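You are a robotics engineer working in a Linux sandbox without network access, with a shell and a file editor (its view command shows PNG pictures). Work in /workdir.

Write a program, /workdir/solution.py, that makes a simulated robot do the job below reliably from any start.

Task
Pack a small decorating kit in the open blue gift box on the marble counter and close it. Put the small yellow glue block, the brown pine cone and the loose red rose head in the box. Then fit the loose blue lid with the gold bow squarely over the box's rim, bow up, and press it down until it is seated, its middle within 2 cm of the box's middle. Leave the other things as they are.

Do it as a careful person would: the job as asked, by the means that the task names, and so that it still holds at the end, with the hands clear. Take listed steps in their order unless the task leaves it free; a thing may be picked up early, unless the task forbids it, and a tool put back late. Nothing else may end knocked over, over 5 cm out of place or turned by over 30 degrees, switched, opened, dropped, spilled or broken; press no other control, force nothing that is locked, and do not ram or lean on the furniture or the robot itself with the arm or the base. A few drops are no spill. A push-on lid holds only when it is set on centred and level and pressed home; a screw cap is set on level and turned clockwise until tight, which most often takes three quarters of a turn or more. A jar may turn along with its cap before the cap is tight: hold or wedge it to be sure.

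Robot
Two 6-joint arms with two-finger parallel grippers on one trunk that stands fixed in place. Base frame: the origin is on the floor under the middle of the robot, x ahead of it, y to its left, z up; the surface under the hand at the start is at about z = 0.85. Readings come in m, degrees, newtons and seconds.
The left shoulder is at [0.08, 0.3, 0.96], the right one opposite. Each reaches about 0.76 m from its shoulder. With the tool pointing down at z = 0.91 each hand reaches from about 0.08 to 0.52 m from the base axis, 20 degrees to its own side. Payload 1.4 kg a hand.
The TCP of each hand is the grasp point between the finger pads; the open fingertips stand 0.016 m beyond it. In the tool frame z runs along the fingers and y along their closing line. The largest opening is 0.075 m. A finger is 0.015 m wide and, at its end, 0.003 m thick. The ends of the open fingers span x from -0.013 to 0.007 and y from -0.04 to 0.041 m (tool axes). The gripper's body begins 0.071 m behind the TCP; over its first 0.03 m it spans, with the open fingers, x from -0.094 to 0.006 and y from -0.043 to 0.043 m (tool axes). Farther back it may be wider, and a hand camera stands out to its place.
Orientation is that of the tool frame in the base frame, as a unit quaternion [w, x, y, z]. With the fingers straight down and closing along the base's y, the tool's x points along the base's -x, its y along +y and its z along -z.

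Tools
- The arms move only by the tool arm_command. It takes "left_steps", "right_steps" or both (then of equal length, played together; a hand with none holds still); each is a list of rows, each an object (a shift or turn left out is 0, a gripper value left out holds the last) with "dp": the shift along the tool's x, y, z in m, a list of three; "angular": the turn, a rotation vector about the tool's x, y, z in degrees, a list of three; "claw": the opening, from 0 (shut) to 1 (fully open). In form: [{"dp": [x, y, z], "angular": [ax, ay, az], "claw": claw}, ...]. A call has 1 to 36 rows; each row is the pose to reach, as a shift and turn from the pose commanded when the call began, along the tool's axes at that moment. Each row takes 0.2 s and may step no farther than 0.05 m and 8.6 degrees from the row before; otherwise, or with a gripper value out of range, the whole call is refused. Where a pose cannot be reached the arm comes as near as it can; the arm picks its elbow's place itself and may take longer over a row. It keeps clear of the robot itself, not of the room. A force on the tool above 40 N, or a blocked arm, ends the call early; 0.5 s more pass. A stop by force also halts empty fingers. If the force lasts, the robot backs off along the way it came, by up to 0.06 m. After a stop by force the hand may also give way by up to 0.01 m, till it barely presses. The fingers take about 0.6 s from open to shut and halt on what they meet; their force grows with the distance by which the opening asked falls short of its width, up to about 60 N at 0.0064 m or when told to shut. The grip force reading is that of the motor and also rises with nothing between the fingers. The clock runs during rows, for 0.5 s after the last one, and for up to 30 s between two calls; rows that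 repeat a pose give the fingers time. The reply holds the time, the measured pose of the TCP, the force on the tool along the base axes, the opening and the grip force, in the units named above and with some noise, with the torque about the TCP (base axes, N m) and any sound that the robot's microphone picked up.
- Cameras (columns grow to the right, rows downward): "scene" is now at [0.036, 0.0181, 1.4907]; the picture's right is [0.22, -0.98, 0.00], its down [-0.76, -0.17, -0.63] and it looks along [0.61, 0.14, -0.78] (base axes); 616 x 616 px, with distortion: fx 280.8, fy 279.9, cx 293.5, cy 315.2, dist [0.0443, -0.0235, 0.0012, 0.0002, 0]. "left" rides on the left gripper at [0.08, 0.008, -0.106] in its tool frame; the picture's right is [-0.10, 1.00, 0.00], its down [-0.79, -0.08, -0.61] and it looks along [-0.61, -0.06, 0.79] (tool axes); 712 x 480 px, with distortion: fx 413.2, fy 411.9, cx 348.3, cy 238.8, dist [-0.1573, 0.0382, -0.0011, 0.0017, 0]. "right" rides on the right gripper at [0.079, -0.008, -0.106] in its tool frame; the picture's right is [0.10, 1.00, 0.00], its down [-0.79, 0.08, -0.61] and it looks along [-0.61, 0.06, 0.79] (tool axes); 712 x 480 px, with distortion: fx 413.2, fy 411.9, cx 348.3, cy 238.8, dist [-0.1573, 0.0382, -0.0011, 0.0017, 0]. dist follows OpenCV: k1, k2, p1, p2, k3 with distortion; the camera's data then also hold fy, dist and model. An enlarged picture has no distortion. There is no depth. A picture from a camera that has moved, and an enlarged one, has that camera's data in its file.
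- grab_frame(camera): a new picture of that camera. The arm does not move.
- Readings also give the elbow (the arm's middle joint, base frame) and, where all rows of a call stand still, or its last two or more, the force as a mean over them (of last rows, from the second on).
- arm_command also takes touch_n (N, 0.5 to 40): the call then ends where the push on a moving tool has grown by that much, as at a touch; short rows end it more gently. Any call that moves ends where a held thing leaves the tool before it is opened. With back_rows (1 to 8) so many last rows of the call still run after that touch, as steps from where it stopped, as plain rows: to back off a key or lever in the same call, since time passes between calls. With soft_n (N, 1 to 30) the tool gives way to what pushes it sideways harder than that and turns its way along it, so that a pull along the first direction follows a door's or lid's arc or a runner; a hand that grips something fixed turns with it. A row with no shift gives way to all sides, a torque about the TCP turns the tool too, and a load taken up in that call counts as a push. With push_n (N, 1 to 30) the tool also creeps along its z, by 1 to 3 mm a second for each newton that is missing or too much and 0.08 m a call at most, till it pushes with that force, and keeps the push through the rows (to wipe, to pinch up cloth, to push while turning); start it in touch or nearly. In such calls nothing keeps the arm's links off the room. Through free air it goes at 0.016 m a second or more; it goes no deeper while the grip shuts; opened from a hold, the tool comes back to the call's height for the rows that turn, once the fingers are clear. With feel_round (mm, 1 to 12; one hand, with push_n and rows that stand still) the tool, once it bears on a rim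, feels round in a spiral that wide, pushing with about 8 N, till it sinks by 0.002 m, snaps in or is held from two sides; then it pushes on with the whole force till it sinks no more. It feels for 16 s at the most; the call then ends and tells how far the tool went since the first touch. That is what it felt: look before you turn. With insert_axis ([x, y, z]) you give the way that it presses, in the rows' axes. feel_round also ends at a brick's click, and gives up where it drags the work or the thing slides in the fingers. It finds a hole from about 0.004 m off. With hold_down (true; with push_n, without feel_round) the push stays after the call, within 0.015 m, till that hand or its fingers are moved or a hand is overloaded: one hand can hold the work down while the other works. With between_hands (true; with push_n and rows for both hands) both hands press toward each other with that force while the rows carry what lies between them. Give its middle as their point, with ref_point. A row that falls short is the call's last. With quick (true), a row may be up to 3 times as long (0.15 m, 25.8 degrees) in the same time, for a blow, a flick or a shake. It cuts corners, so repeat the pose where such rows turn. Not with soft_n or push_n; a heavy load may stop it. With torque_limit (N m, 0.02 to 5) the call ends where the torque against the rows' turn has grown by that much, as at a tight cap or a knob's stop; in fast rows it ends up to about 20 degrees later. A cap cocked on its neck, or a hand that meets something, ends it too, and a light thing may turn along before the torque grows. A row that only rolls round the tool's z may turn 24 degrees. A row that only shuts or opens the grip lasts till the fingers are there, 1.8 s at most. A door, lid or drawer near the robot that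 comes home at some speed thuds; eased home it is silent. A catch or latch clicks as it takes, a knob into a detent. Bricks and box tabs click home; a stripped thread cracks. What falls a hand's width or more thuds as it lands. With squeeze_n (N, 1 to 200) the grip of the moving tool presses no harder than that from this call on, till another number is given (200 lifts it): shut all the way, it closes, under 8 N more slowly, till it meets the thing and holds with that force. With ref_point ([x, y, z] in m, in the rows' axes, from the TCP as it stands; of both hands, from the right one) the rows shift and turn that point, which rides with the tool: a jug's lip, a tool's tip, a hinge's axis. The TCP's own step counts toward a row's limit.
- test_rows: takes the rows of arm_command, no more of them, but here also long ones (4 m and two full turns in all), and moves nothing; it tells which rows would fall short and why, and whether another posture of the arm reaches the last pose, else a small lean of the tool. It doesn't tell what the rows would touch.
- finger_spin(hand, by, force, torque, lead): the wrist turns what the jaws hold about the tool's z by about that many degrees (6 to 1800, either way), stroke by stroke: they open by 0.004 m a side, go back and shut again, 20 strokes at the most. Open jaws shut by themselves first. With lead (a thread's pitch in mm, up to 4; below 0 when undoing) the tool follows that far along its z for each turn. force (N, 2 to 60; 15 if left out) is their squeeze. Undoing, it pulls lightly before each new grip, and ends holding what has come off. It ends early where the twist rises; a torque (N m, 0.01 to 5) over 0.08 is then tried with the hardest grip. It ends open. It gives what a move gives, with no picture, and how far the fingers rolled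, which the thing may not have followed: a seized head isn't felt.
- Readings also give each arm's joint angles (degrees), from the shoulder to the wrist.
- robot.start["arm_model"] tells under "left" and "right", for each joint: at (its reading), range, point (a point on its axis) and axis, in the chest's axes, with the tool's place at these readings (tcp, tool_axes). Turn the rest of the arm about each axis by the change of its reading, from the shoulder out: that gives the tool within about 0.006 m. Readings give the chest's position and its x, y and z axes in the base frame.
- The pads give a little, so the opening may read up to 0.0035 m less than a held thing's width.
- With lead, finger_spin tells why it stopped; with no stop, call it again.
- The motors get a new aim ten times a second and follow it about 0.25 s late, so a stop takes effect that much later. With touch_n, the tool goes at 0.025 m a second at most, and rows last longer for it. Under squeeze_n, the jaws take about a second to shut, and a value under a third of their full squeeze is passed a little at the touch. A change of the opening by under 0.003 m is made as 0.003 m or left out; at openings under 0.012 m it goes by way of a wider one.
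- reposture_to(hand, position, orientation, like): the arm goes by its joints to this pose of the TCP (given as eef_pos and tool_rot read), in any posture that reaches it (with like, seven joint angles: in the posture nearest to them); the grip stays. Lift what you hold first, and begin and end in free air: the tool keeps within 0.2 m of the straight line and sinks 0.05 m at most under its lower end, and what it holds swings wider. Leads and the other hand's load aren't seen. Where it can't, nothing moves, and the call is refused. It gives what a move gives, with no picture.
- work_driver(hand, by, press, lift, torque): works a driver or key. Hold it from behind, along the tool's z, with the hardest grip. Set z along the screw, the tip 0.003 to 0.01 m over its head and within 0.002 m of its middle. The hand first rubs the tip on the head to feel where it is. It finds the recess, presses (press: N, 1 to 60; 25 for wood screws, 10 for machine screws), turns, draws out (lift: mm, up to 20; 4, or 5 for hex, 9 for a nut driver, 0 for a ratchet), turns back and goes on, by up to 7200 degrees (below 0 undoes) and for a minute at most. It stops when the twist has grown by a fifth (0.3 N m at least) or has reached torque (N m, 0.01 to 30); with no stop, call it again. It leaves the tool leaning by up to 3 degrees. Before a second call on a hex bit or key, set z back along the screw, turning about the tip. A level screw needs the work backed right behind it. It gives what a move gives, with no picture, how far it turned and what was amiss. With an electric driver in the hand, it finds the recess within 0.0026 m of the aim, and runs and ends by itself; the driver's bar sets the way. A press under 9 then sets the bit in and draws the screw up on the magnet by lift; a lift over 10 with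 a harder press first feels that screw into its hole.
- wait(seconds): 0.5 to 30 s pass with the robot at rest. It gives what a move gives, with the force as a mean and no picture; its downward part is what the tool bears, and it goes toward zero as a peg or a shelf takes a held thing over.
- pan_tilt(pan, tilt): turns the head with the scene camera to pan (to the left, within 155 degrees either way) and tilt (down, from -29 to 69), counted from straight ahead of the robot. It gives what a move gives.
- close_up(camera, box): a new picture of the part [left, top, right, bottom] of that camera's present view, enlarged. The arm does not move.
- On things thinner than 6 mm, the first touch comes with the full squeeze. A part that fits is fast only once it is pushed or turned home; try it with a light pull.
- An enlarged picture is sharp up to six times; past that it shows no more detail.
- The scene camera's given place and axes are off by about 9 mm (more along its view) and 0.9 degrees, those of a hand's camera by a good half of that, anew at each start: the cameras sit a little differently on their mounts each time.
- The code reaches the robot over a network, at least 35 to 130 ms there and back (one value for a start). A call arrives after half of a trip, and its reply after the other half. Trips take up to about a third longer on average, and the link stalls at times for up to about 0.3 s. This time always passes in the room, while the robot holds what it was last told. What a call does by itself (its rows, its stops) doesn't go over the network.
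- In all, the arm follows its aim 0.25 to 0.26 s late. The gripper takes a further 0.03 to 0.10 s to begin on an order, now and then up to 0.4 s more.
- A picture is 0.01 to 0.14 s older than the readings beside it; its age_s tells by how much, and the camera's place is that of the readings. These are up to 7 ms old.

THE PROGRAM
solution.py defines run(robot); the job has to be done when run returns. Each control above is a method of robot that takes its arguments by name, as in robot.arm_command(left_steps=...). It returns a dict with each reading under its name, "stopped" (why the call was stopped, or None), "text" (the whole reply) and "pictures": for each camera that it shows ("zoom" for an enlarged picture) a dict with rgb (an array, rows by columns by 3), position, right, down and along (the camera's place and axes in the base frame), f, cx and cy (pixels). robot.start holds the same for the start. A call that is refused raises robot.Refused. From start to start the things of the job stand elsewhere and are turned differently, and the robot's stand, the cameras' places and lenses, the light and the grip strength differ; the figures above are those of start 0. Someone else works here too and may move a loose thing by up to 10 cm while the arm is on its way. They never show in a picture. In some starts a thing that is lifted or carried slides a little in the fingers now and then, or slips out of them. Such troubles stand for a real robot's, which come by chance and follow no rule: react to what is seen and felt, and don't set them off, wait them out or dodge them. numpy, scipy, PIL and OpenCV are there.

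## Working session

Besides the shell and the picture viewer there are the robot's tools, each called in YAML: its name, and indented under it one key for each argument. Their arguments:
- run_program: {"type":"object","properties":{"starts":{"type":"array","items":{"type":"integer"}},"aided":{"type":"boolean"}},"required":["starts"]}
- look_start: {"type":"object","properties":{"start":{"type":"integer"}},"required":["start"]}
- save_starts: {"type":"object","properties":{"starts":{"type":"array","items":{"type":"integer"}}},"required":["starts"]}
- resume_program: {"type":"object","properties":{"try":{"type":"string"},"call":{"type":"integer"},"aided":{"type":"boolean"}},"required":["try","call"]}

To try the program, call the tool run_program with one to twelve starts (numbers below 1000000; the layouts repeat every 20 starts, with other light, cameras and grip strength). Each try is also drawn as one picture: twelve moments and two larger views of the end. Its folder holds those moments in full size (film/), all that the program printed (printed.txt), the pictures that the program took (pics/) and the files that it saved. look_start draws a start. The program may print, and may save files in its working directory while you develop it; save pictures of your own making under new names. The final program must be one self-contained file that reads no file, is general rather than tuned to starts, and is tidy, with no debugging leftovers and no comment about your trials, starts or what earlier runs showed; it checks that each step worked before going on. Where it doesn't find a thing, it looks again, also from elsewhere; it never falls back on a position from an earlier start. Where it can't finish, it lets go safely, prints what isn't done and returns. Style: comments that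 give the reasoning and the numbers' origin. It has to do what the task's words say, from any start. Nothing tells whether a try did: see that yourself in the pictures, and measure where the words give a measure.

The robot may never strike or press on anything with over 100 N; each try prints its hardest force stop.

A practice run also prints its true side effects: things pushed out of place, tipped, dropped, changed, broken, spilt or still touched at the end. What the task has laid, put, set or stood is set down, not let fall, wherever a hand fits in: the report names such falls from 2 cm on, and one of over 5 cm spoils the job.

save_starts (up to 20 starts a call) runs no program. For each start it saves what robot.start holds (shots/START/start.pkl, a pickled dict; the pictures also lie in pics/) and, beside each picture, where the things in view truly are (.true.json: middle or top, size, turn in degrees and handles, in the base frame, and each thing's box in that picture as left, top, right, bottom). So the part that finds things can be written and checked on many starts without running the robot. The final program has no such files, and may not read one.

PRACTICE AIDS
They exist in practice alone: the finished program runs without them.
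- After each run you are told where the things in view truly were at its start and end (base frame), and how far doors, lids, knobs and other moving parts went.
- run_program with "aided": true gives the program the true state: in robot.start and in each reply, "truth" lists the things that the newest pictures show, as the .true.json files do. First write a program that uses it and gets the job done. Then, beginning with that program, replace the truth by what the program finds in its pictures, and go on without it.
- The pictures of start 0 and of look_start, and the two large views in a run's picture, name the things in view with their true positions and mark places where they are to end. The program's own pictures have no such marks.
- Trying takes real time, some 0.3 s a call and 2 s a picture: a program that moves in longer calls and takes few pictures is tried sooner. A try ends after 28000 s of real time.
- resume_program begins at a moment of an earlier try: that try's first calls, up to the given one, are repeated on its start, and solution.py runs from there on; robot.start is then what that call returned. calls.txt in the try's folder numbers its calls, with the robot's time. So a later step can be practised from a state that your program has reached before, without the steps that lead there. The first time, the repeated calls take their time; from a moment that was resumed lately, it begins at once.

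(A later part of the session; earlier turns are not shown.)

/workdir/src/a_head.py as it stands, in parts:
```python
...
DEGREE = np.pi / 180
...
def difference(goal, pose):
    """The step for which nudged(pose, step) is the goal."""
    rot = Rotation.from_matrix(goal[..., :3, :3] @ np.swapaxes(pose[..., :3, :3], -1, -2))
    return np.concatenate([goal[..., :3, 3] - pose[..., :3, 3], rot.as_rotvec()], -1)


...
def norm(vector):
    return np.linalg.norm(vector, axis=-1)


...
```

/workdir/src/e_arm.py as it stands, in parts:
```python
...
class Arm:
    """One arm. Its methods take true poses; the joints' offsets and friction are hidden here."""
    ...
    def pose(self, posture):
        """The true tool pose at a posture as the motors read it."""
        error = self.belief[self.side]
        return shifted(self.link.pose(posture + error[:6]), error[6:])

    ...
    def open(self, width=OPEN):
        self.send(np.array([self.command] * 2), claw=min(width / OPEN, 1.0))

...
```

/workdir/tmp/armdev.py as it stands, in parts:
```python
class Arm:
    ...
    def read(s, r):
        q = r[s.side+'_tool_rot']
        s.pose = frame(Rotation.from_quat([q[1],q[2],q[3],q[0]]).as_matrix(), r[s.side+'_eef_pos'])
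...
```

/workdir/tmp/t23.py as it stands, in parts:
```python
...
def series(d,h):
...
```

View /workdir/tmp/m.png

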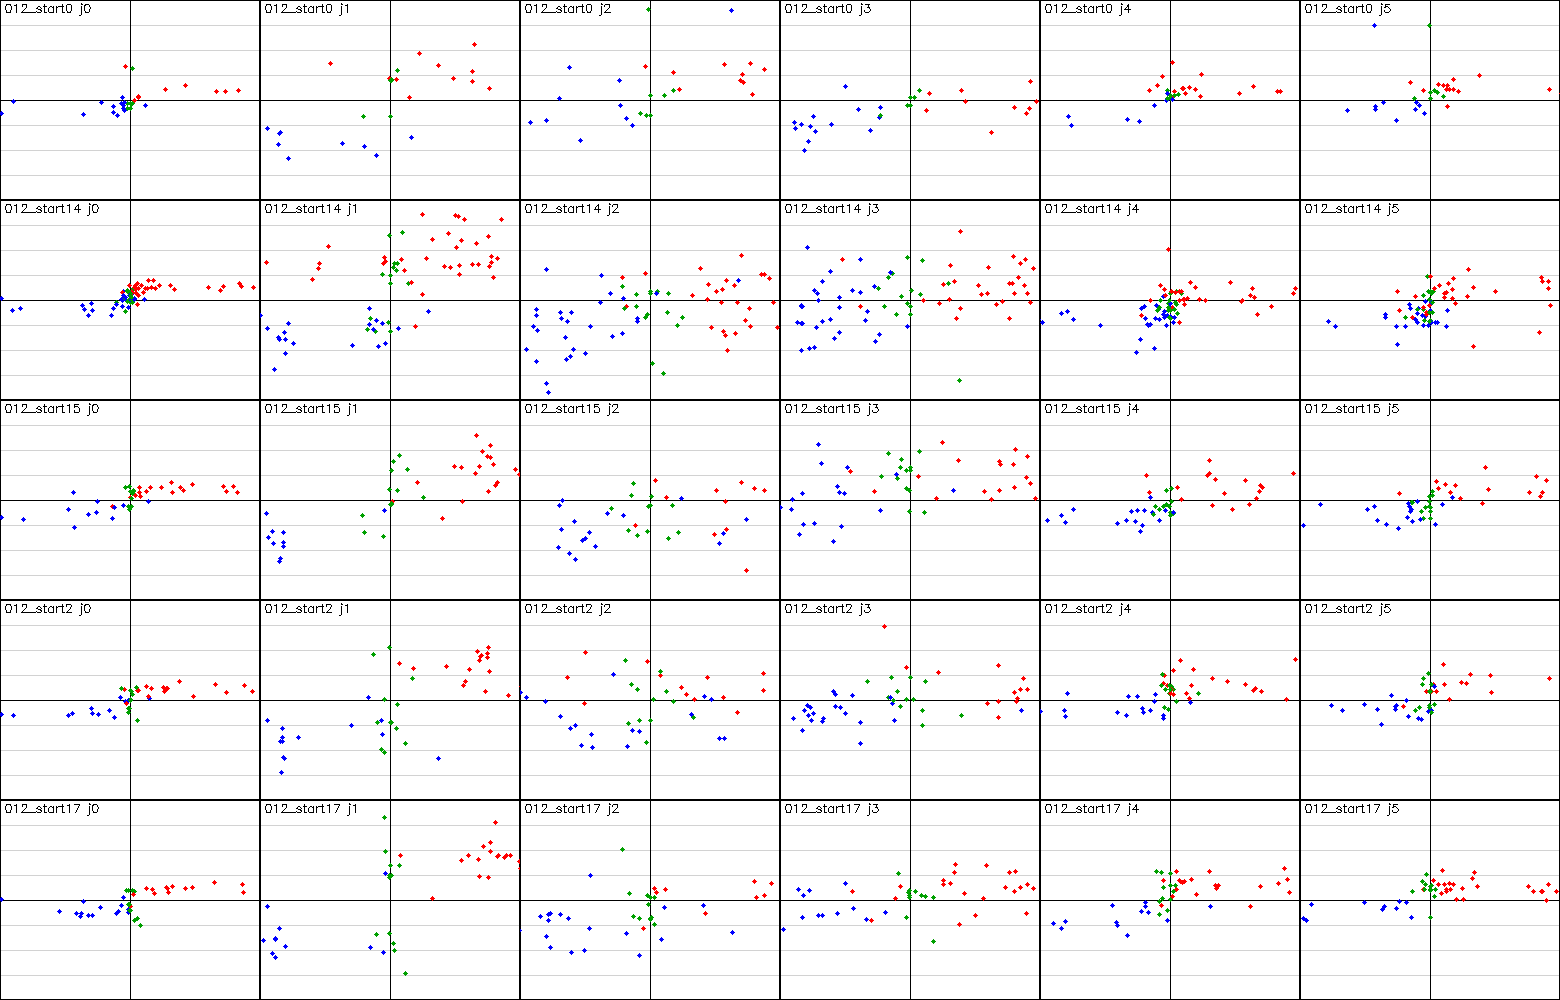

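```bash
cd /workdir; cat > tmp/t24.py <<'EOF'
exec(open('/workdir/tmp/t23.py').read().split("def plot")[0])
D=[series('runs/'+d,h) for d in ['011_start1','012_start0','012_start14','012_start15','012_start2','012_start17','012_start11','012_start7'] for h in ('right','left')]
def sim(B,gain,adapt=0):
    E=[];R=[]
    for L,S in D:
        bias=np.zeros(6); b=B.copy()
        for s in S:
            q=s['q0'].copy(); d=np.zeros(6)
            for c in s['c'][1:]:
                n=np.clip(q,c-bias-b,c-bias+b); d=np.where(abs(n-q)>1e-9,np.sign(n-q),d); q=n
            if s['bad']: continue
            e=s['q']-q; ce=(L.pose(s['q'])-L.pose(q))[:3,3]
            if norm(ce)>0.015: continue
            moved=abs(s['q']-s['q0'])>0.5*DEGREE
            if moved.any(): E.append(ce); R.append(np.r_[e,s['q'],d,moved])
            bias-=gain*e*moved; b=np.maximum(b-adapt*e*d*moved,0.05*DEGREE)
    return np.array(E)*1000,np.array(R)
for name,B in (('none',np.zeros(6)),('old',Arm.PLAY),('new',np.radians([.2,.75,.35,.3,.25,.25])),('new2',np.radians([.2,.7,.45,.3,.25,.25])),('new3',np.radians([.2,.8,.3,.25,.25,.25]))):
    for g,a in ((0,0),(.15,0),(.15,.15),(.3,0),(.3,.2),(.6,0),(1,0)):
        E,R=sim(B,g,a); print(name,g,a,len(E),'rms',np.sqrt((E**2).mean(0)),'p95 %.1f'%np.percentile(norm(E),95))
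E,R=sim(np.radians([.2,.75,.35,.3,.25,.25]),.1)
print('joint rms',np.degrees(R[:,:6].std(0))); print(np.corrcoef(R[:,:6].T))
for j in range(6): 
    m=R[:,18+j]>0; print(j,'play residual',np.degrees(np.mean(-R[m,j]*R[m,12+j])))
EOF
python tmp/t24.py
```

```text
none 0 0 416 rms [1.65 1.4  4.91] p95 9.6
none 0.15 0 416 rms [1.61 1.4  5.08] p95 10.2
none 0.15 0.15 418 rms [1.34 1.02 3.24] p95 7.1
none 0.3 0 414 rms [1.66 1.47 5.25] p95 10.9
none 0.3 0.2 418 rms [1.41 1.06 3.38] p95 7.5
none 0.6 0 406 rms [1.79 1.61 5.6 ] p95 12.3
none 1 0 391 rms [2.08 1.94 6.26] p95 13.8
old 0 0 418 rms [1.42 1.11 2.94] p95 6.9
old 0.15 0 418 rms [1.38 1.08 2.97] p95 7.1
old 0.15 0.15 418 rms [1.37 0.98 2.93] p95 7.1
old 0.3 0 419 rms [1.41 1.11 3.17] p95 7.5
old 0.3 0.2 418 rms [1.44 1.02 3.11] p95 7.5
old 0.6 0 419 rms [1.52 1.18 3.46] p95 8.2
old 1 0 413 rms [1.81 1.31 3.7 ] p95 8.8
new 0 0 419 rms [1.35 0.99 3.03] p95 7.2
new 0.15 0 419 rms [1.25 0.97 2.98] p95 6.9
new 0.15 0.15 418 rms [1.36 0.96 2.96] p95 7.2
new 0.3 0 418 rms [1.26 0.98 2.98] p95 6.9
new 0.3 0.2 418 rms [1.43 1.01 3.14] p95 7.5
new 0.6 0 418 rms [1.34 1.05 3.26] p95 7.5
new 1 0 416 rms [1.56 1.13 3.61] p95 8.1
new2 0 0 419 rms [1.34 1.   2.92] p95 6.8
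new2 0.15 0 419 rms [1.26 0.97 2.91] p95 7.2
new2 0.15 0.15 418 rms [1.36 0.97 2.94] p95 7.1
new2 0.3 0 419 rms [1.27 1.   3.  ] p95 7.2
new2 0.3 0.2 418 rms [1.44 1.01 3.12] p95 7.5
new2 0.6 0 419 rms [1.36 1.07 3.26] p95 7.4
new2 1 0 416 rms [1.59 1.16 3.52] p95 8.4
new3 0 0 419 rms [1.37 0.99 3.21] p95 7.4
new3 0.15 0 419 rms [1.25 0.96 3.13] p95 6.8
new3 0.15 0.15 418 rms [1.36 0.96 3.  ] p95 7.2
new3 0.3 0 419 rms [1.27 0.98 3.24] p95 6.8
new3 0.3 0.2 418 rms [1.43 1.   3.17] p95 7.5
new3 0.6 0 418 rms [1.35 1.04 3.44] p95 7.8
new3 1 0 416 rms [1.57 1.12 3.82] p95 8.7
joint rms [0.12 0.37 0.51 0.47 0.22 0.16]
[[ 1.    0.13 -0.2   0.15 -0.64 -0.23]
 [ 0.13  1.   -0.5   0.48 -0.16  0.06]
 [-0.2  -0.5   1.   -0.72  0.19 -0.13]
 [ 0.15  0.48 -0.72  1.   -0.15  0.08]
 [-0.64 -0.16  0.19 -0.15  1.    0.16]
 [-0.23  0.06 -0.13  0.08  0.16  1.  ]]
0 play residual 0.0193460953609707
1 play residual -0.06465313105058414
2 play residual -0.02478143320093896
3 play residual -0.08479648331126051
4 play residual 0.06716811489758251
5 play residual 0.01594250826256239
```

```bash
cd /workdir; cat > tmp/t25.py <<'EOF'
exec(open('/workdir/tmp/t23.py').read().split("def plot")[0])
d='runs/012_start14'; L,S=series(d,'right'); log=pickle.load(open(d+'/log.pkl','rb'))
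for s in S[:48]:
    n=s['n']; r=log[n][2]; cm=L.pose(s['c'][-1]); T=L.pose(s['q'])
    nxt=[(log[k][2]['t']-r['t'],(np.array(log[k][2]['right_eef_pos'])-r['right_eef_pos'])*1000) for k in range(n+1,n+3) if log[k][0]!='arm_command' and 'right_eef_pos' in log[k][2]]
    ja=np.array(r['right_joint angles'])
    print(n,len(s['c'])-1,'dq',np.degrees(s['q']-s['q0']).round(1),'lag',np.degrees(s['c'][-1]-s['q']).round(2),'mm',(difference(cm,T)[:3]*1000).round(1),[(round(a,1),b.round(1)) for a,b in nxt[-1:]])
EOF
python tmp/t25.py | sed 's/  */ /g'
```

```text
4 9 dq [ 0. -17.2 -7.9 13.9 0. 0. ] lag [ 0.16 -0.79 -0.25 0.13 -0.34 -0.21] mm [-0.5 0. 5.2] []
6 13 dq [-35.3 -27.7 20.1 -15.6 0.9 0.6] lag [ 0.02 -0.57 0.51 -0.47 -0. -0.06] mm [-0.3 0.4 0.4] [(1.2, array([0., 0., 0.]))]
15 25 dq [ 55.6 58.1 -63.4 17.6 6.4 23.9] lag [ 0.4 1.35 -1.25 0.73 0.04 0.36] mm [ 0.3 3.5 -5.2] []
18 15 dq [ 8.1 1. -1.7 3.9 -16.2 -54.3] lag [ 0.2 -0.22 -0.05 0.11 -0.28 -0.33] mm [-0.9 0.7 1.9] []
21 21 dq [-16.9 -36.6 56.8 -15.9 30.8 82. ] lag [-0.17 -0.32 0.08 -0.12 0.23 0.3 ] mm [ 0.3 -0.4 1.5] []
24 12 dq [ 0.2 12.3 3.9 -16.4 0.3 -0.1] lag [ 0.08 0.74 -0.05 -0.14 0.01 -0.04] mm [ 0. 0.6 -4.3] []
27 18 dq [ 0. -0.1 -28.7 28.6 -0. -0.2] lag [ 0.19 0.74 -0.99 0.62 -0.16 -0.16] mm [ 1. 1.1 -0.2] []
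29 27 dq [ 5. -12.5 25.3 -18.6 -41.6 -90.8] lag [ 0.25 -0.46 0.43 -0.44 -0.38 -0.62] mm [-0. 0.8 0.9] []
32 12 dq [ -0.1 11.7 4.8 -16.4 -0. -0.4] lag [ 0.17 0.67 0.39 -0.48 -0.31 -0.35] mm [-0.5 0.3 -5.7] []
35 10 dq [-1.2 6.1 2.3 -9.1 0.4 1.3] lag [-0.32 0.71 0.32 -0.55 0.35 0.24] mm [-0.6 -1.6 -6. ] []
36 3 dq [-0.3 0.4 0.1 -0.3 0.2 0.1] lag [-0.04 0.33 0.18 -0.29 0.13 0.18] mm [-0.5 -0.2 -2.9] []
37 3 dq [0. 0. 0. 0. 0. 0.] lag [-0.04 0.33 0.18 -0.29 0.13 0.18] mm [-0.5 -0.2 -2.9] []
38 17 dq [ 1.3 -18. -7.5 26. -0.4 -1.3] lag [ 0.21 -0.74 -0.37 -0.04 -0.48 -0.36] mm [1.3 0.4 6.5] []
41 14 dq [ 9. 40.4 -55. -0.9 5.9 18.3] lag [ 0.27 0.29 0.17 -0.84 0.23 0.44] mm [ 1.4 4. -2.3] []
44 8 dq [ 0.5 3.7 4.1 -3.7 -0.3 0.1] lag [ 0.26 0.69 -0.62 -0.14 -0.37 -0.46] mm [ 1.6 2.8 -2.4] []
45 14 dq [ 0.3 10.9 -6.2 -1.6 0.3 -0.8] lag [ 0.01 1.28 -1.2 0.16 -0.1 0.17] mm [ 1.9 0.6 -5.7] []
47 2 dq [-0. -0. 0.3 -0.4 -0. 0. ] lag [ 0.02 1.29 -1.47 0.52 -0.06 0.14] mm [ 1.4 0.6 -4.8] []
48 18 dq [ -0.4 -13.8 0.1 6.8 -0.2 0.5] lag [-0.31 -1.08 0.12 -0.1 0.3 0.43] mm [ 0.1 -2.6 9.4] []
49 2 dq [-0.1 -0.5 0.4 -0.2 0.1 -0. ] lag [-0.23 -0.59 -0.25 0.07 0.16 0.47] mm [ 0.5 -2. 6.8] []
53 29 dq [-61.1 -64. 64.8 0.3 12.6 24. ] lag [ 0.13 -0.59 0.39 -0.01 -0.12 0.24] mm [-1.6 1.2 0.4] []
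55 31 dq [ 43.3 48.6 -42.4 16.1 28.5 62.5] lag [ 0.26 1.01 -1.08 0.45 0.14 0.17] mm [ 2. 2.6 -2.2] []
58 13 dq [ -1. 18.3 -12.4 -3.3 0.6 1. ] lag [-0.2 1.6 -1.85 0.81 0.24 0.62] mm [ 3.1 -0.8 -4.5] []
61 10 dq [ 0.3 3.9 4.5 -7.2 -0.2 0.3] lag [ 0.24 1.19 -0.7 0.36 -0.2 -0.53] mm [-1.1 1.5 -6.9] []
62 3 dq [ 0.1 0.2 -0.5 1.3 0.2 -0.5] lag [ 0.28 -0.57 -0.13 0.36 0.17 -0.53] mm [-1.1 3. 5.4] []
63 3 dq [ 0.1 -0.2 -0.1 -0.7 -0.1 -0. ] lag [ 0.21 -0.92 0.52 -0.69 -0.23 -0.5 ] mm [1.3 1.5 5.4] []
64 3 dq [ 0.1 -0.3 0.4 -0.6 -0. -0.1] lag [ 0.16 -0.63 0.12 -0.13 -0.21 -0.4 ] mm [0.4 0.9 4.6] []
65 3 dq [0. 0. 0. 0. 0. 0.] lag [ 0.16 -0.63 0.12 -0.13 -0.21 -0.4 ] mm [0.4 0.9 4.6] []
66 17 dq [ 0.7 -21.3 7.5 11.3 0.1 -0.9] lag [ 0.28 -1.4 0.39 -0.37 -0.35 -0.54] mm [-1.5 1.1 8.1] []
69 20 dq [ 18. 13.5 -19.7 -16.2 -34.2 -79.9] lag [ 0.27 0.45 -0.19 -0.11 -0.45 -0.47] mm [ 0.5 2. -2.7] []
72 9 dq [-0.2 -0.4 11.5 -8.4 -0.7 -0.7] lag [ 0.14 -0.49 -0.18 -0. -0.3 -0.21] mm [0.4 0.9 5.6] []
73 14 dq [ 0.3 3.1 8.6 -12. -0.1 -0.1] lag [ 0.15 1.68 0.89 -0.97 -0.3 -0.32] mm [ -2.5 -0.3 -19.3] []
74 18 dq [ 0.1 -4. -22. 23.2 -0.3 -0.1] lag [ 0.13 0.64 -0.53 0.14 -0.21 -0.29] mm [ 0.9 1.4 -2.8] []
77 4 dq [-1. 2. -0.6 -1.4 3.9 3.1] lag [-0.07 0.66 0.02 -0.41 -0.02 0.18] mm [ 2.2 0.1 -5.5] []
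80 9 dq [-0.3 -0.1 11.7 -8.8 -0.4 0.1] lag [-0.1 0.85 -0.52 0.12 -0.01 0.23] mm [ 1.5 -0.5 -4.8] []
81 14 dq [ 0.1 4.1 6.4 -9.7 0.1 0.1] lag [ 0.15 2.15 0.3 -0.95 -0.44 -0.46] mm [ -0.5 0.3 -20.4] []
82 18 dq [ 0.2 -4.9 -19.1 20.3 -0.6 -0.4] lag [ 0.23 0.42 -0.62 0.29 -0.13 -0.09] mm [-0.1 2. -0.7] []
85 5 dq [ 1.2 -0.1 2.7 1.1 -3.7 -9.6] lag [ 0.3 0.77 -0.55 0.7 -0.51 -0.54] mm [-1.3 1.2 -4.7] []
88 9 dq [ 0.1 0.8 7.3 -7.2 0. -0.3] lag [ 0.02 0.12 -0.05 -0.44 0.17 0.07] mm [ 1.4 1.5 -0.2] []
89 15 dq [ 0. 4.4 9.7 -13. -0.1 0. ] lag [ 0.15 1.61 -0.42 1.04 0.06 -0.45] mm [ -4.9 -0.4 -13.9] []
91 2 dq [-0. 0.3 -0.3 0.3 0.1 -0. ] lag [ 0.19 1.36 -0.14 0.79 -0.05 -0.44] mm [ -4.8 -0.3 -12.8] []
92 18 dq [ 0.2 -3.8 -19.7 21.1 -0.1 -0.2] lag [ 0.29 0.73 -1.23 0.8 -0.35 -0.45] mm [-0.4 2. -0.7] []
93 2 dq [ 0.1 0.1 0. -0.1 -0.2 -0.3] lag [ 0.22 0.65 -1.27 0.85 -0.15 -0.2 ] mm [-0.5 1.7 0.1] []
97 29 dq [-62. -63.5 65.7 -5.4 7.1 25.7] lag [ 0.17 -0.63 0.48 -0.39 -0.28 -0.11] mm [-0.6 0.5 0.7] []
99 21 dq [ 41.3 60.2 -61.7 12.8 0. 18.7] lag [ 0.39 0.65 -0.47 0.33 -0.15 0.36] mm [ 0.3 2.7 -3.2] []
102 11 dq [ 0.4 7. 6.7 -9.8 -0.1 0. ] lag [ 0.22 1.13 -0.68 0.19 0.09 -0.06] mm [ 0.6 2.4 -6.4] []
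105 9 dq [-0.1 7.5 -5.2 -1.2 0.2 0.5] lag [ 0.05 0.7 -0.25 -0.22 0.17 0.03] mm [ 0.8 1. -4.9] []
106 3 dq [ 0. -0.3 1.7 -0.9 0.1 -0.4] lag [-0.01 -0.58 0.64 0.27 0.14 -0.16] mm [-2.9 0.1 1.7] []
107 3 dq [-0.1 -0.3 -0.2 0.9 0. 0.3] lag [ 0.01 -0.41 -0.43 0.31 -0.06 0.05] mm [1. 0. 5.5] []
```

```bash
cd /workdir; wc -l src/*; cat build.sh; cat tmp/full.py; cat tmp/pl.sh
```

```text
  179 src/a_head.py
  114 src/b_kin.py
  150 src/c_things.py
  204 src/d_vis.py
   43 src/dev_log.py
  182 src/e_arm.py
  293 src/f_plan.py
  147 src/g_eyes.py
  309 src/h_job.py
 1621 total
#!/bin/bash
# dev build: ./build.sh tmp/exp.py ; final build: ./build.sh final
cd /workdir
if [ "$1" = final ]; then
  cat src/[a-z]_*.py src/run.py | grep -v '#DEV' > solution.py
else
  cat src/[a-z]_*.py src/dev_log.py "$1" > solution.py
fi
python -m py_compile solution.py && wc -l solution.py

def run(robot):
    robot = Logged(robot)
    try:
        job = Job(robot); job.work()
        say("DONE", [(t.name, t.packed) for t in job.things[1:]])
    finally:
        robot.save()
#!/bin/bash
# brief log of a run: pl.sh 012_start7 [from] [to]
f=/workdir/runs/$1/log.txt; [ -f $f ] || f=/workdir/runs/$1/printed.txt
grep -v "  fit \|  match \|  saw \|stops so far: [0-9]*'\]$" $f | awk -v a=${2:-0} -v b=${3:-9999} '{ if (match($0,/^\[ *[0-9]+/)) {n=substr($0,2,RLENGTH-1)+0}; if (n>=a && n<=b) print }' | cut -c1-${W:-170}
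```

```bash
cd /workdir; cat src/a_head.py src/b_kin.py src/c_things.py
```

```text
"""Packs the glue block, the pine cone and the rose head into the gift box and fits its lid.

The joints are soft and their readings are some degrees off, while the lid has only 1.5 mm of
play on the box. So one Kalman filter estimates the cameras' mounts, the joints' offsets and the
things' places from every picture, and all moves are planned on that estimate against a model of
the hand. Units are metres, radians and newtons; a pose is a 4 x 4 matrix.
"""
from functools import partial
from itertools import permutations, product

import cv2
import numpy as np
from scipy.spatial.transform import Rotation

TABLE = 0.85                             # height of the counter, as given with the robot
UP = np.array([0.0, 0.0, 1.0])
SIDES = np.array([[1.0, 0, 0], [0, 1, 0], [-1, 0, 0], [0, -1, 0]])
DOWN_TOOL = np.diag([-1.0, 1.0, -1.0])   # fingers straight down, closing along y
DEGREE = np.pi / 180


# ---------------------------------------------------------------- poses and numerics

def turn(axis, angle):
    """Rotation matrices about a coordinate axis (0, 1 or 2), for one angle or many."""
    angle = np.asarray(angle, float)
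    i, j = (axis + 1) % 3, (axis + 2) % 3
    out = np.zeros(angle.shape + (3, 3))
    out[..., axis, axis] = 1.0
    out[..., i, i] = out[..., j, j] = np.cos(angle)
    out[..., j, i] = np.sin(angle)
    out[..., i, j] = -np.sin(angle)
    return out


def frame(rot=np.eye(3), pos=(0, 0, 0)):
    """Poses from rotations and positions (one or many of either)."""
    rot, pos = np.asarray(rot, float), np.asarray(pos, float)
    out = np.zeros(np.broadcast_shapes(rot.shape[:-2], pos.shape[:-1]) + (4, 4))
    out[..., :3, :3] = rot
    out[..., :3, 3] = pos
    out[..., 3, 3] = 1.0
    return out


def vectors(*parts):
    return np.stack(np.broadcast_arrays(*parts), -1).astype(float)


def standing(x, y, yaw, height=TABLE):
    return frame(turn(2, yaw), vectors(x, y, height))


def inverse(pose):
    rot = np.swapaxes(pose[..., :3, :3], -1, -2)
    return frame(rot, -(rot @ pose[..., :3, 3:])[..., 0])


def carry(pose, points):
    """Points (n x 3) of a pose's own frame, in the outer frame; for one pose or many."""
    return np.asarray(points) @ np.swapaxes(pose[..., :3, :3], -1, -2) + pose[..., None, :3, 3]


def shifted(pose, shift):
    return frame(pose[..., :3, :3], pose[..., :3, 3] + shift)


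def nudged(pose, step):
    """The pose shifted by step[:3] and turned about its own origin by step[3:] (outer axes)."""
    step = np.asarray(step, float)
    rot = Rotation.from_rotvec(step[..., 3:].reshape(-1, 3)).as_matrix()
    return frame(rot.reshape(step.shape[:-1] + (3, 3)) @ pose[..., :3, :3],
                 pose[..., :3, 3] + step[..., :3])


def difference(goal, pose):
    """The step for which nudged(pose, step) is the goal."""
    rot = Rotation.from_matrix(goal[..., :3, :3] @ np.swapaxes(pose[..., :3, :3], -1, -2))
    return np.concatenate([goal[..., :3, 3] - pose[..., :3, 3], rot.as_rotvec()], -1)


def between(first, last, count=8):
    """A straight way of poses."""
    return nudged(first, np.linspace(0, 1, count)[:, None] * difference(last, first))


def yaw_of(pose):
    return np.arctan2(pose[1, 0], pose[0, 0])


def tilt_of(pose):
    return np.arccos(np.clip(pose[..., 2, 2], -1, 1))


def wrapped(angle, period):
    return (angle + period / 2) % period - period / 2


def norm(vector):
    return np.linalg.norm(vector, axis=-1)


def ramp(value, low, high):
    return np.clip((value - low) / (high - low), 0, 1)


def jacobian(function, size, step=1e-5):
    """A function's value and slope at zero."""
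    value = function(np.zeros(size))
    return value, np.stack([(function(step * unit) - value) / step for unit in np.eye(size)], -1)


def cheapest(cost, ranges, rounds):
    """Minimises a cost over ranges by differential evolution; gives the values and their cost.

    The cost takes one array of samples for each range.
    """
    random = np.random.default_rng(0)
    low, high = np.array(ranges, float).T
    samples = random.uniform(low, high, (15 * rounds, len(low)))
    costs = cost(*samples.T)
    for k in range(rounds):
        order = np.argsort(costs)[:int(120 - 85 * k / rounds)]
        samples, costs = samples[order], costs[order]
        leader, first, second = (samples[random.integers(count, size=len(samples))]
                                 for count in (len(samples) // 5, len(samples), len(samples)))
        step = (leader - samples + first - second) * random.uniform(0.3, 0.9, (len(samples), 1))
        trials = np.clip(samples + step * (random.random(step.shape) < 0.8), low, high)
        trial_costs = cost(*trials.T)
        better = trial_costs < costs
        samples[better], costs[better] = trials[better], trial_costs[better]
    return samples[costs.argmin()], costs.min()


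class Belief:
    """A Kalman filter over named groups of corrections."""

    def __init__(self):
        self.mean, self.cov, self.slots = np.zeros(0), np.zeros((0, 0)), {}

    def __getitem__(self, name):
        return self.mean[self.slots[name]]

    def reset(self, name, spread):
        """Starts a group anew at zero, independent of all the others."""
        if name not in self.slots:
            self.slots[name] = slice(len(self.mean), len(self.mean) + len(spread))
            self.mean, self.cov = (np.pad(a, (0, len(spread))) for a in (self.mean, self.cov))
        slot = self.slots[name]
        self.mean[slot] = self.cov[slot] = self.cov[:, slot] = 0
        self.loosen(name, spread)

    def loosen(self, name, spread):
        self.cov[self.slots[name], self.slots[name]] += np.diag(np.square(spread))

    def learn(self, miss, limit=np.inf):
        """Takes in a measurement; `miss` gives its error under the belief, in its own spreads.

        One that lies more than `limit` spreads from what is expected is refused (False).
        """
        prior = self.mean

        def miss_at(mean):
            self.mean = mean
            return miss()

        mean = prior
        for _ in range(3):
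            value, slope = jacobian(lambda step: miss_at(mean + step), len(mean))
            surprise = slope @ (mean - prior) - value
            weight = np.linalg.inv(slope @ self.cov @ slope.T + np.eye(len(value)))
            gain = self.cov @ slope.T @ weight
            mean = prior + gain @ surprise
        if surprise @ weight @ surprise > limit ** 2:
            self.mean = prior
            return False
        keep = np.eye(len(mean)) - gain @ slope
        self.mean, self.cov = mean, keep @ self.cov @ keep.T + gain @ gain.T
        return True


# ---------------------------------------------------------------- the arm's geometry

class Linkage:
    """Closed-form kinematics of one arm, with the lengths taken from the robot's arm model.

    The arm is a turntable, three parallel pitch joints and a two-joint wrist. A posture holds
    their angles: azimuth, upper arm from upright, elbow's bend, wrist's pitch, swing and roll.
    """

    def __init__(self, start, side):
        model = start["arm_model"][side]
        point, axis = np.array(model["point"]), np.array(model["axis"])
        at, self.range = np.radians(model["at"]), np.radians(model["range"])
        self.base = np.array(start["chest position"]) + [point[0, 0], point[0, 1], point[1, 2]]
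        self.offset = norm(point[1, :2] - point[0, :2])
        self.upper, self.fore = norm(point[3] - point[1]), norm(point[4] - point[3])
        bend = np.arccos((point[3] - point[1]) @ (point[4] - point[3]) / self.upper / self.fore)
        self.straight = at[3] - bend              # the elbow's reading when it is stretched
        wrist = point[6] + axis[6] * ((point[5] - point[6]) @ axis[6])
        self.neck = norm(wrist - point[4])
        self.wrist = np.array(model["tool_axes"]) @ (wrist - model["tcp"]) * [1, 0, 1]

    def posture(self, pose):
        """Postures for tool poses; beyond the reach the elbow's bend comes out negative."""
        rot = pose[..., :3, :3]
        wrist = pose[..., :3, 3] + rot @ self.wrist - self.base
        azimuth = np.arctan2(wrist[..., 1], wrist[..., 0])
        local = turn(2, -azimuth) @ rot @ DOWN_TOOL
        lean = -np.arctan2(local[..., 0, 2], local[..., 2, 2])
        swing = -np.arcsin(np.clip(local[..., 1, 2], -1, 1))
        roll = np.arctan2(local[..., 1, 0], local[..., 1, 1])
        out = norm(wrist[..., :2]) - self.offset - self.neck * np.sin(lean)
        up = wrist[..., 2] + self.neck * np.cos(lean)
        cosine = (out**2 + up**2 - self.upper**2 - self.fore**2) / (2 * self.upper * self.fore)
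        bend = np.arccos(np.clip(cosine, -1, 1))
        upper = np.arctan2(out, up) - np.arctan2(self.fore * np.sin(bend),
                                                 self.upper + self.fore * np.cos(bend))
        return vectors(azimuth, upper, bend - np.arccosh(np.maximum(cosine, 1)),
                       np.pi - lean - upper - bend, swing, roll)

    def room(self, posture):
        """How far the tool may stray before the arm is stretched or a joint at its end."""
        _, _, bend, pitch, swing, roll = np.moveaxis(posture, -1, 0)
        reach = np.sign(bend) * (self.upper + self.fore) * (1 - np.cos(bend / 2))
        # The swing stays 15 degrees short of its end, where two joints of the wrist line up.
        spare = np.min([self.range[3, 1] - self.straight - bend, self.range[6, 1] - abs(roll),
                        self.range[4, 1] - abs(pitch - self.straight),
                        self.range[5, 1] - 105 * DEGREE - abs(swing)], axis=0)
        return np.minimum(reach, 0.15 * spare)    # the hand is about 0.15 m long

    def joints(self, posture):
        """Places of the shoulder, the elbow, the wrist's pitch joint and the wrist's centre."""
        azimuth, slopes = posture[..., :1], np.cumsum(posture[..., 1:4], -1)
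        lengths = np.array([self.upper, self.fore, self.neck])
        out = np.cumsum(np.insert(lengths * np.sin(slopes), 0, self.offset, -1), -1)
        up = np.cumsum(np.insert(lengths * np.cos(slopes), 0, 0, -1), -1)
        return self.base + vectors(out * np.cos(azimuth), out * np.sin(azimuth), up)

    def pose(self, posture):
        azimuth, upper, bend, pitch, swing, roll = np.moveaxis(posture, -1, 0)
        rot = (turn(2, azimuth) @ turn(1, upper + bend + pitch - np.pi) @ turn(0, swing)
               @ turn(2, roll) @ DOWN_TOOL)
        return frame(rot, self.joints(posture)[..., 3, :] - rot @ self.wrist)

    def bearing(self, point):
        """The azimuth of a point, seen from the arm's base."""
        return np.arctan2(point[..., 1] - self.base[1], point[..., 0] - self.base[0])


def pointing(heading, pitch, bank=0.0):
    """Tool axes that close square to a heading and pitch the fingers forward along it.

    `bank` tips the closing line out of the level.
    """
    return turn(2, heading) @ turn(0, bank) @ turn(1, -np.asarray(pitch)) @ DOWN_TOOL


def block(xs, ys, zs):
    """The eight corners of a cuboid."""
    return np.array(list(product(xs, ys, zs)), float)


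# The gripper in tool axes. Opening, fingertips and body are from the robot's description; the
# rest is measured on pictures of the hand. A finger's sections are z, least x and thickness.
OPEN = 0.075
FINGER = np.array([[0.016, -0.008, 0.003], [0.0, -0.015, 0.006], [-0.02, -0.028, 0.012],
                   [-0.04, -0.048, 0.018], [-0.054, -0.09, 0.023], [-0.07, -0.094, 0.023]])
BODY = block((-0.096, 0.008), (-0.045, 0.045), (-0.092, -0.068))
MOTOR = block((-0.074, -0.014), (-0.03, 0.03), (-0.2, -0.092))
STALK = block((-0.014, 0.075), (-0.013, 0.013), (-0.122, -0.108))
CAMERA = carry(frame(turn(1, -38 * DEGREE), (0.088, 0, -0.116)),
               block((-0.015, 0.015), (-0.022, 0.022), (-0.015, 0.015)))
LINK_RADIUS = 0.05


def finger_pieces(width):
    """Both fingers at an opening, as convex pieces of eight corners."""
    return [np.array([[x, sign * (width / 2 + y), z] for z, least, thick in FINGER[k:k + 2]
                      for x in (least, 0.006) for y in (0, thick)])
            for sign in (-1, 1) for k in range(len(FINGER) - 1)]


def wire(pieces, spacing):
    """Points along the edges of pieces of eight corners, thinned out where they crowd."""
    points = np.concatenate([
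        np.linspace(piece[k], piece[k | bit], int(norm(piece[k] - piece[k | bit]) / spacing) + 2)
        for piece in pieces for k in range(8) for bit in (1, 2, 4) if not k & bit])
    kept = []
    for point in points:
        if not kept or norm(np.array(kept) - point).min() > 0.003:
            kept.append(point)
    return np.array(kept)


# ---------------------------------------------------------------- the things

# All sizes are measured on calibrated pictures. A thing's origin is the middle of its foot.
BOX_HALF, BOX_WALL, BOX_HIGH, BOX_FLOOR = 0.0654, 0.00135, 0.0966, 0.004
LID_HALF, LID_HIGH, LID_BEVEL, LID_CORNER = 0.0695, 0.0296, 0.0016, 0.0044
LID_SEAT = 0.071                              # height of the seated lid's foot
RIBBON_HALF, RIBBON_TOP = 0.0091, 0.0303     # the lid's ribbon runs along the lid's x
BOW_SKEW = 9 * DEGREE                        # the loops do not lie quite square to the ribbon
BOW = carry(frame(turn(2, BOW_SKEW)), block((-0.01, 0.01), (-0.042, 0.042), (LID_HIGH, 0.052)))


def rings(*sections):
    """Points on a round body, from its heights and radii."""
    angles = np.arange(12) * np.pi / 6
    return np.concatenate([vectors(r * np.cos(angles), r * np.sin(angles), z) for z, r in sections])


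class Thing:
    """A thing of the job: its shape and colour, and the estimate of where it is."""

    period = 0.0      # it looks the same after this turn; 0 if round
    edges = None      # for the exact fit of its pose

    def __init__(self, belief):
        self.belief, self.anchor, self.holder, self.packed = belief, None, None, False

    @property
    def pose(self):
        pose = nudged(self.anchor, self.belief[self.name])
        return self.holder.tool @ pose if self.holder else pose

    @property
    def middle(self):
        return self.pose[:3, 3] + self.high / 2 * self.pose[:3, 2]

    def stand(self, pose, spread=0.05, height=TABLE):
        """Starts the estimate anew, with the thing standing level near a pose."""
        self.anchor, self.holder = standing(*pose[:2, 3], yaw_of(pose), height), None
        self.belief.reset(self.name, [spread, spread, 0, 0, 0, 10 * spread])

    def free(self, pose, spread, holder=None):
        """The same for a thing that may lie anyhow, or that rides in a hand."""
        self.anchor, self.holder = inverse(holder.tool) @ pose if holder else pose, holder
        self.belief.reset(self.name, np.repeat([spread, 20 * spread], 3))

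    def patches(self, eye):
        """Convex pieces that show the thing's colour to an eye, and pieces that interrupt it."""
        return [self.hull], []


class Glue(Thing):
    name, colour, period = "glue block", "yellow", np.pi / 2
    half, high, corner = 0.02, 0.022, 0.004
    hull = np.r_[block((-0.02, 0.02), (-0.017, 0.017), (0.003, 0.019)),
                 block((-0.017, 0.017), (-0.02, 0.02), (0.003, 0.019)),
                 block((-0.017, 0.017), (-0.017, 0.017), (0, 0.022))]
    bulk = hull
    # Its width between the fingers, the height of the grip, the most bank of the closing line,
    # the tilt from which it rights itself when let go, and the squeeze.
    width, waist, bank, lean, squeeze = 0.04, 0.013, 5 * DEGREE, 12 * DEGREE, 10.0


class Cone(Thing):
    name, colour = "pine cone", "brown"
    half, high, corner = 0.022, 0.056, 0.022
    hull = rings((0.002, 0.013), (0.014, 0.02), (0.03, 0.018), (0.046, 0.011), (0.056, 0.003))
    bulk = rings((0.002, 0.02), (0.03, 0.022), (0.056, 0.012))
    width, waist, bank, lean, squeeze = 0.042, 0.024, 10 * DEGREE, 6 * DEGREE, 10.0


class Rose(Thing):
    name, colour = "rose head", "red"
    half, high, corner = 0.02, 0.034, 0.02      # with its sepals
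    hull = rings((0.003, 0.005), (0.008, 0.011), (0.017, 0.014), (0.026, 0.011), (0.031, 0.005))
    bulk = rings((0.003, 0.015), (0.017, 0.02), (0.034, 0.015))
    width, waist, bank, lean, squeeze = 0.034, 0.017, 15 * DEGREE, 20 * DEGREE, 4.0


def along(first, last, inward, count):
    """Samples of a straight edge: rows of point, direction and way to the blue side."""
    points = first + np.linspace(0.05, 0.95, count)[:, None] * (last - first)
    return np.c_[points, np.tile(np.r_[(last - first) / norm(last - first), inward], (count, 1))]


class Box(Thing):
    name, colour, period = "gift box", "blue", np.pi / 2
    half, high, corner = BOX_HALF, BOX_HIGH, 0.0
    hull = block((-half, half), (-half, half), (0, high))

    def patches(self, eye):
        return [self.hull[self.hull @ out > 0] for out in SIDES if eye @ out > BOX_HALF], []

    def edges(self, eye):
        """The edges where the box's blue ends, seen from an eye in the box's frame.

        A far wall shows only its thin blue rim; it is marked by having no blue side.
        """
        facing = SIDES @ eye > BOX_HALF
        rows, top = [], BOX_HIGH * UP
        for k, out in enumerate(SIDES):
            side = SIDES[(k + 1) % 4]
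            left, right = BOX_HALF * (out - side), BOX_HALF * (out + side)
            if facing[k]:
                inner = 1 - BOX_WALL / BOX_HALF
                rows.append(along(inner * left + top, inner * right + top, out - UP, 30))
                rows.append(along(left, right, UP, 16))
            else:
                rows.append(along(left + top, right + top, 0 * out, 30))
            if facing[k] != facing[(k + 1) % 4]:
                rows.append(along(right, right + top, -(out + side), 18))
        return np.concatenate(rows)


class Lid(Thing):
    name, colour, period = "lid", "blue", np.pi
    half, high, corner = LID_HALF, LID_HIGH, LID_CORNER
    hull = block((-half, half), (-half, half), (0, high))
    bulk, squeeze = wire([hull], 0.02), 50.0

    def patches(self, eye):
        return [self.hull], [block((-LID_HALF, LID_HALF), (-RIBBON_HALF, RIBBON_HALF), [LID_HIGH]),
                             BOW]

    def edges(self, eye):
        """The same as for the box; the lid's top and corners are bevelled."""
        facing = SIDES @ eye > LID_HALF
        rows, core = [], LID_HALF - LID_BEVEL
        for k, out in enumerate(SIDES):
            side = SIDES[(k + 1) % 4]
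            if facing[k]:
                middle, inward = LID_HALF * out, UP
            elif (eye - core * out - LID_HIGH * UP) @ (out + UP) > 0:
                middle, inward = LID_HALF * out + (LID_HIGH - LID_BEVEL) * UP, UP - out
            else:
                middle, inward = core * out + LID_HIGH * UP, -out
            edge = along(middle - core * side, middle + core * side, inward, 30)
            rows.append(edge[abs(edge[:, 1]) > RIBBON_HALF + 0.003])
            if facing[k] != facing[(k + 1) % 4]:
                near, far = (out, side) if facing[k] else (side, out)
                if (eye - LID_HALF * near - core * far) @ (near + far) > 0:
                    near, far = far, near
                corner = LID_HALF * near + (LID_HALF - LID_CORNER) * far
                rows.append(along(corner, corner + (LID_HIGH - LID_BEVEL) * UP, -(out + side), 6))
        if eye[2] > 2 * LID_HIGH:
            for end, out in product(SIDES[::2], SIDES[1::2]):
                start = RIBBON_HALF * out + RIBBON_TOP * UP
                rows.append(along(start + 0.02 * end, start + core * end, out, 8))
        return np.concatenate(rows)
```

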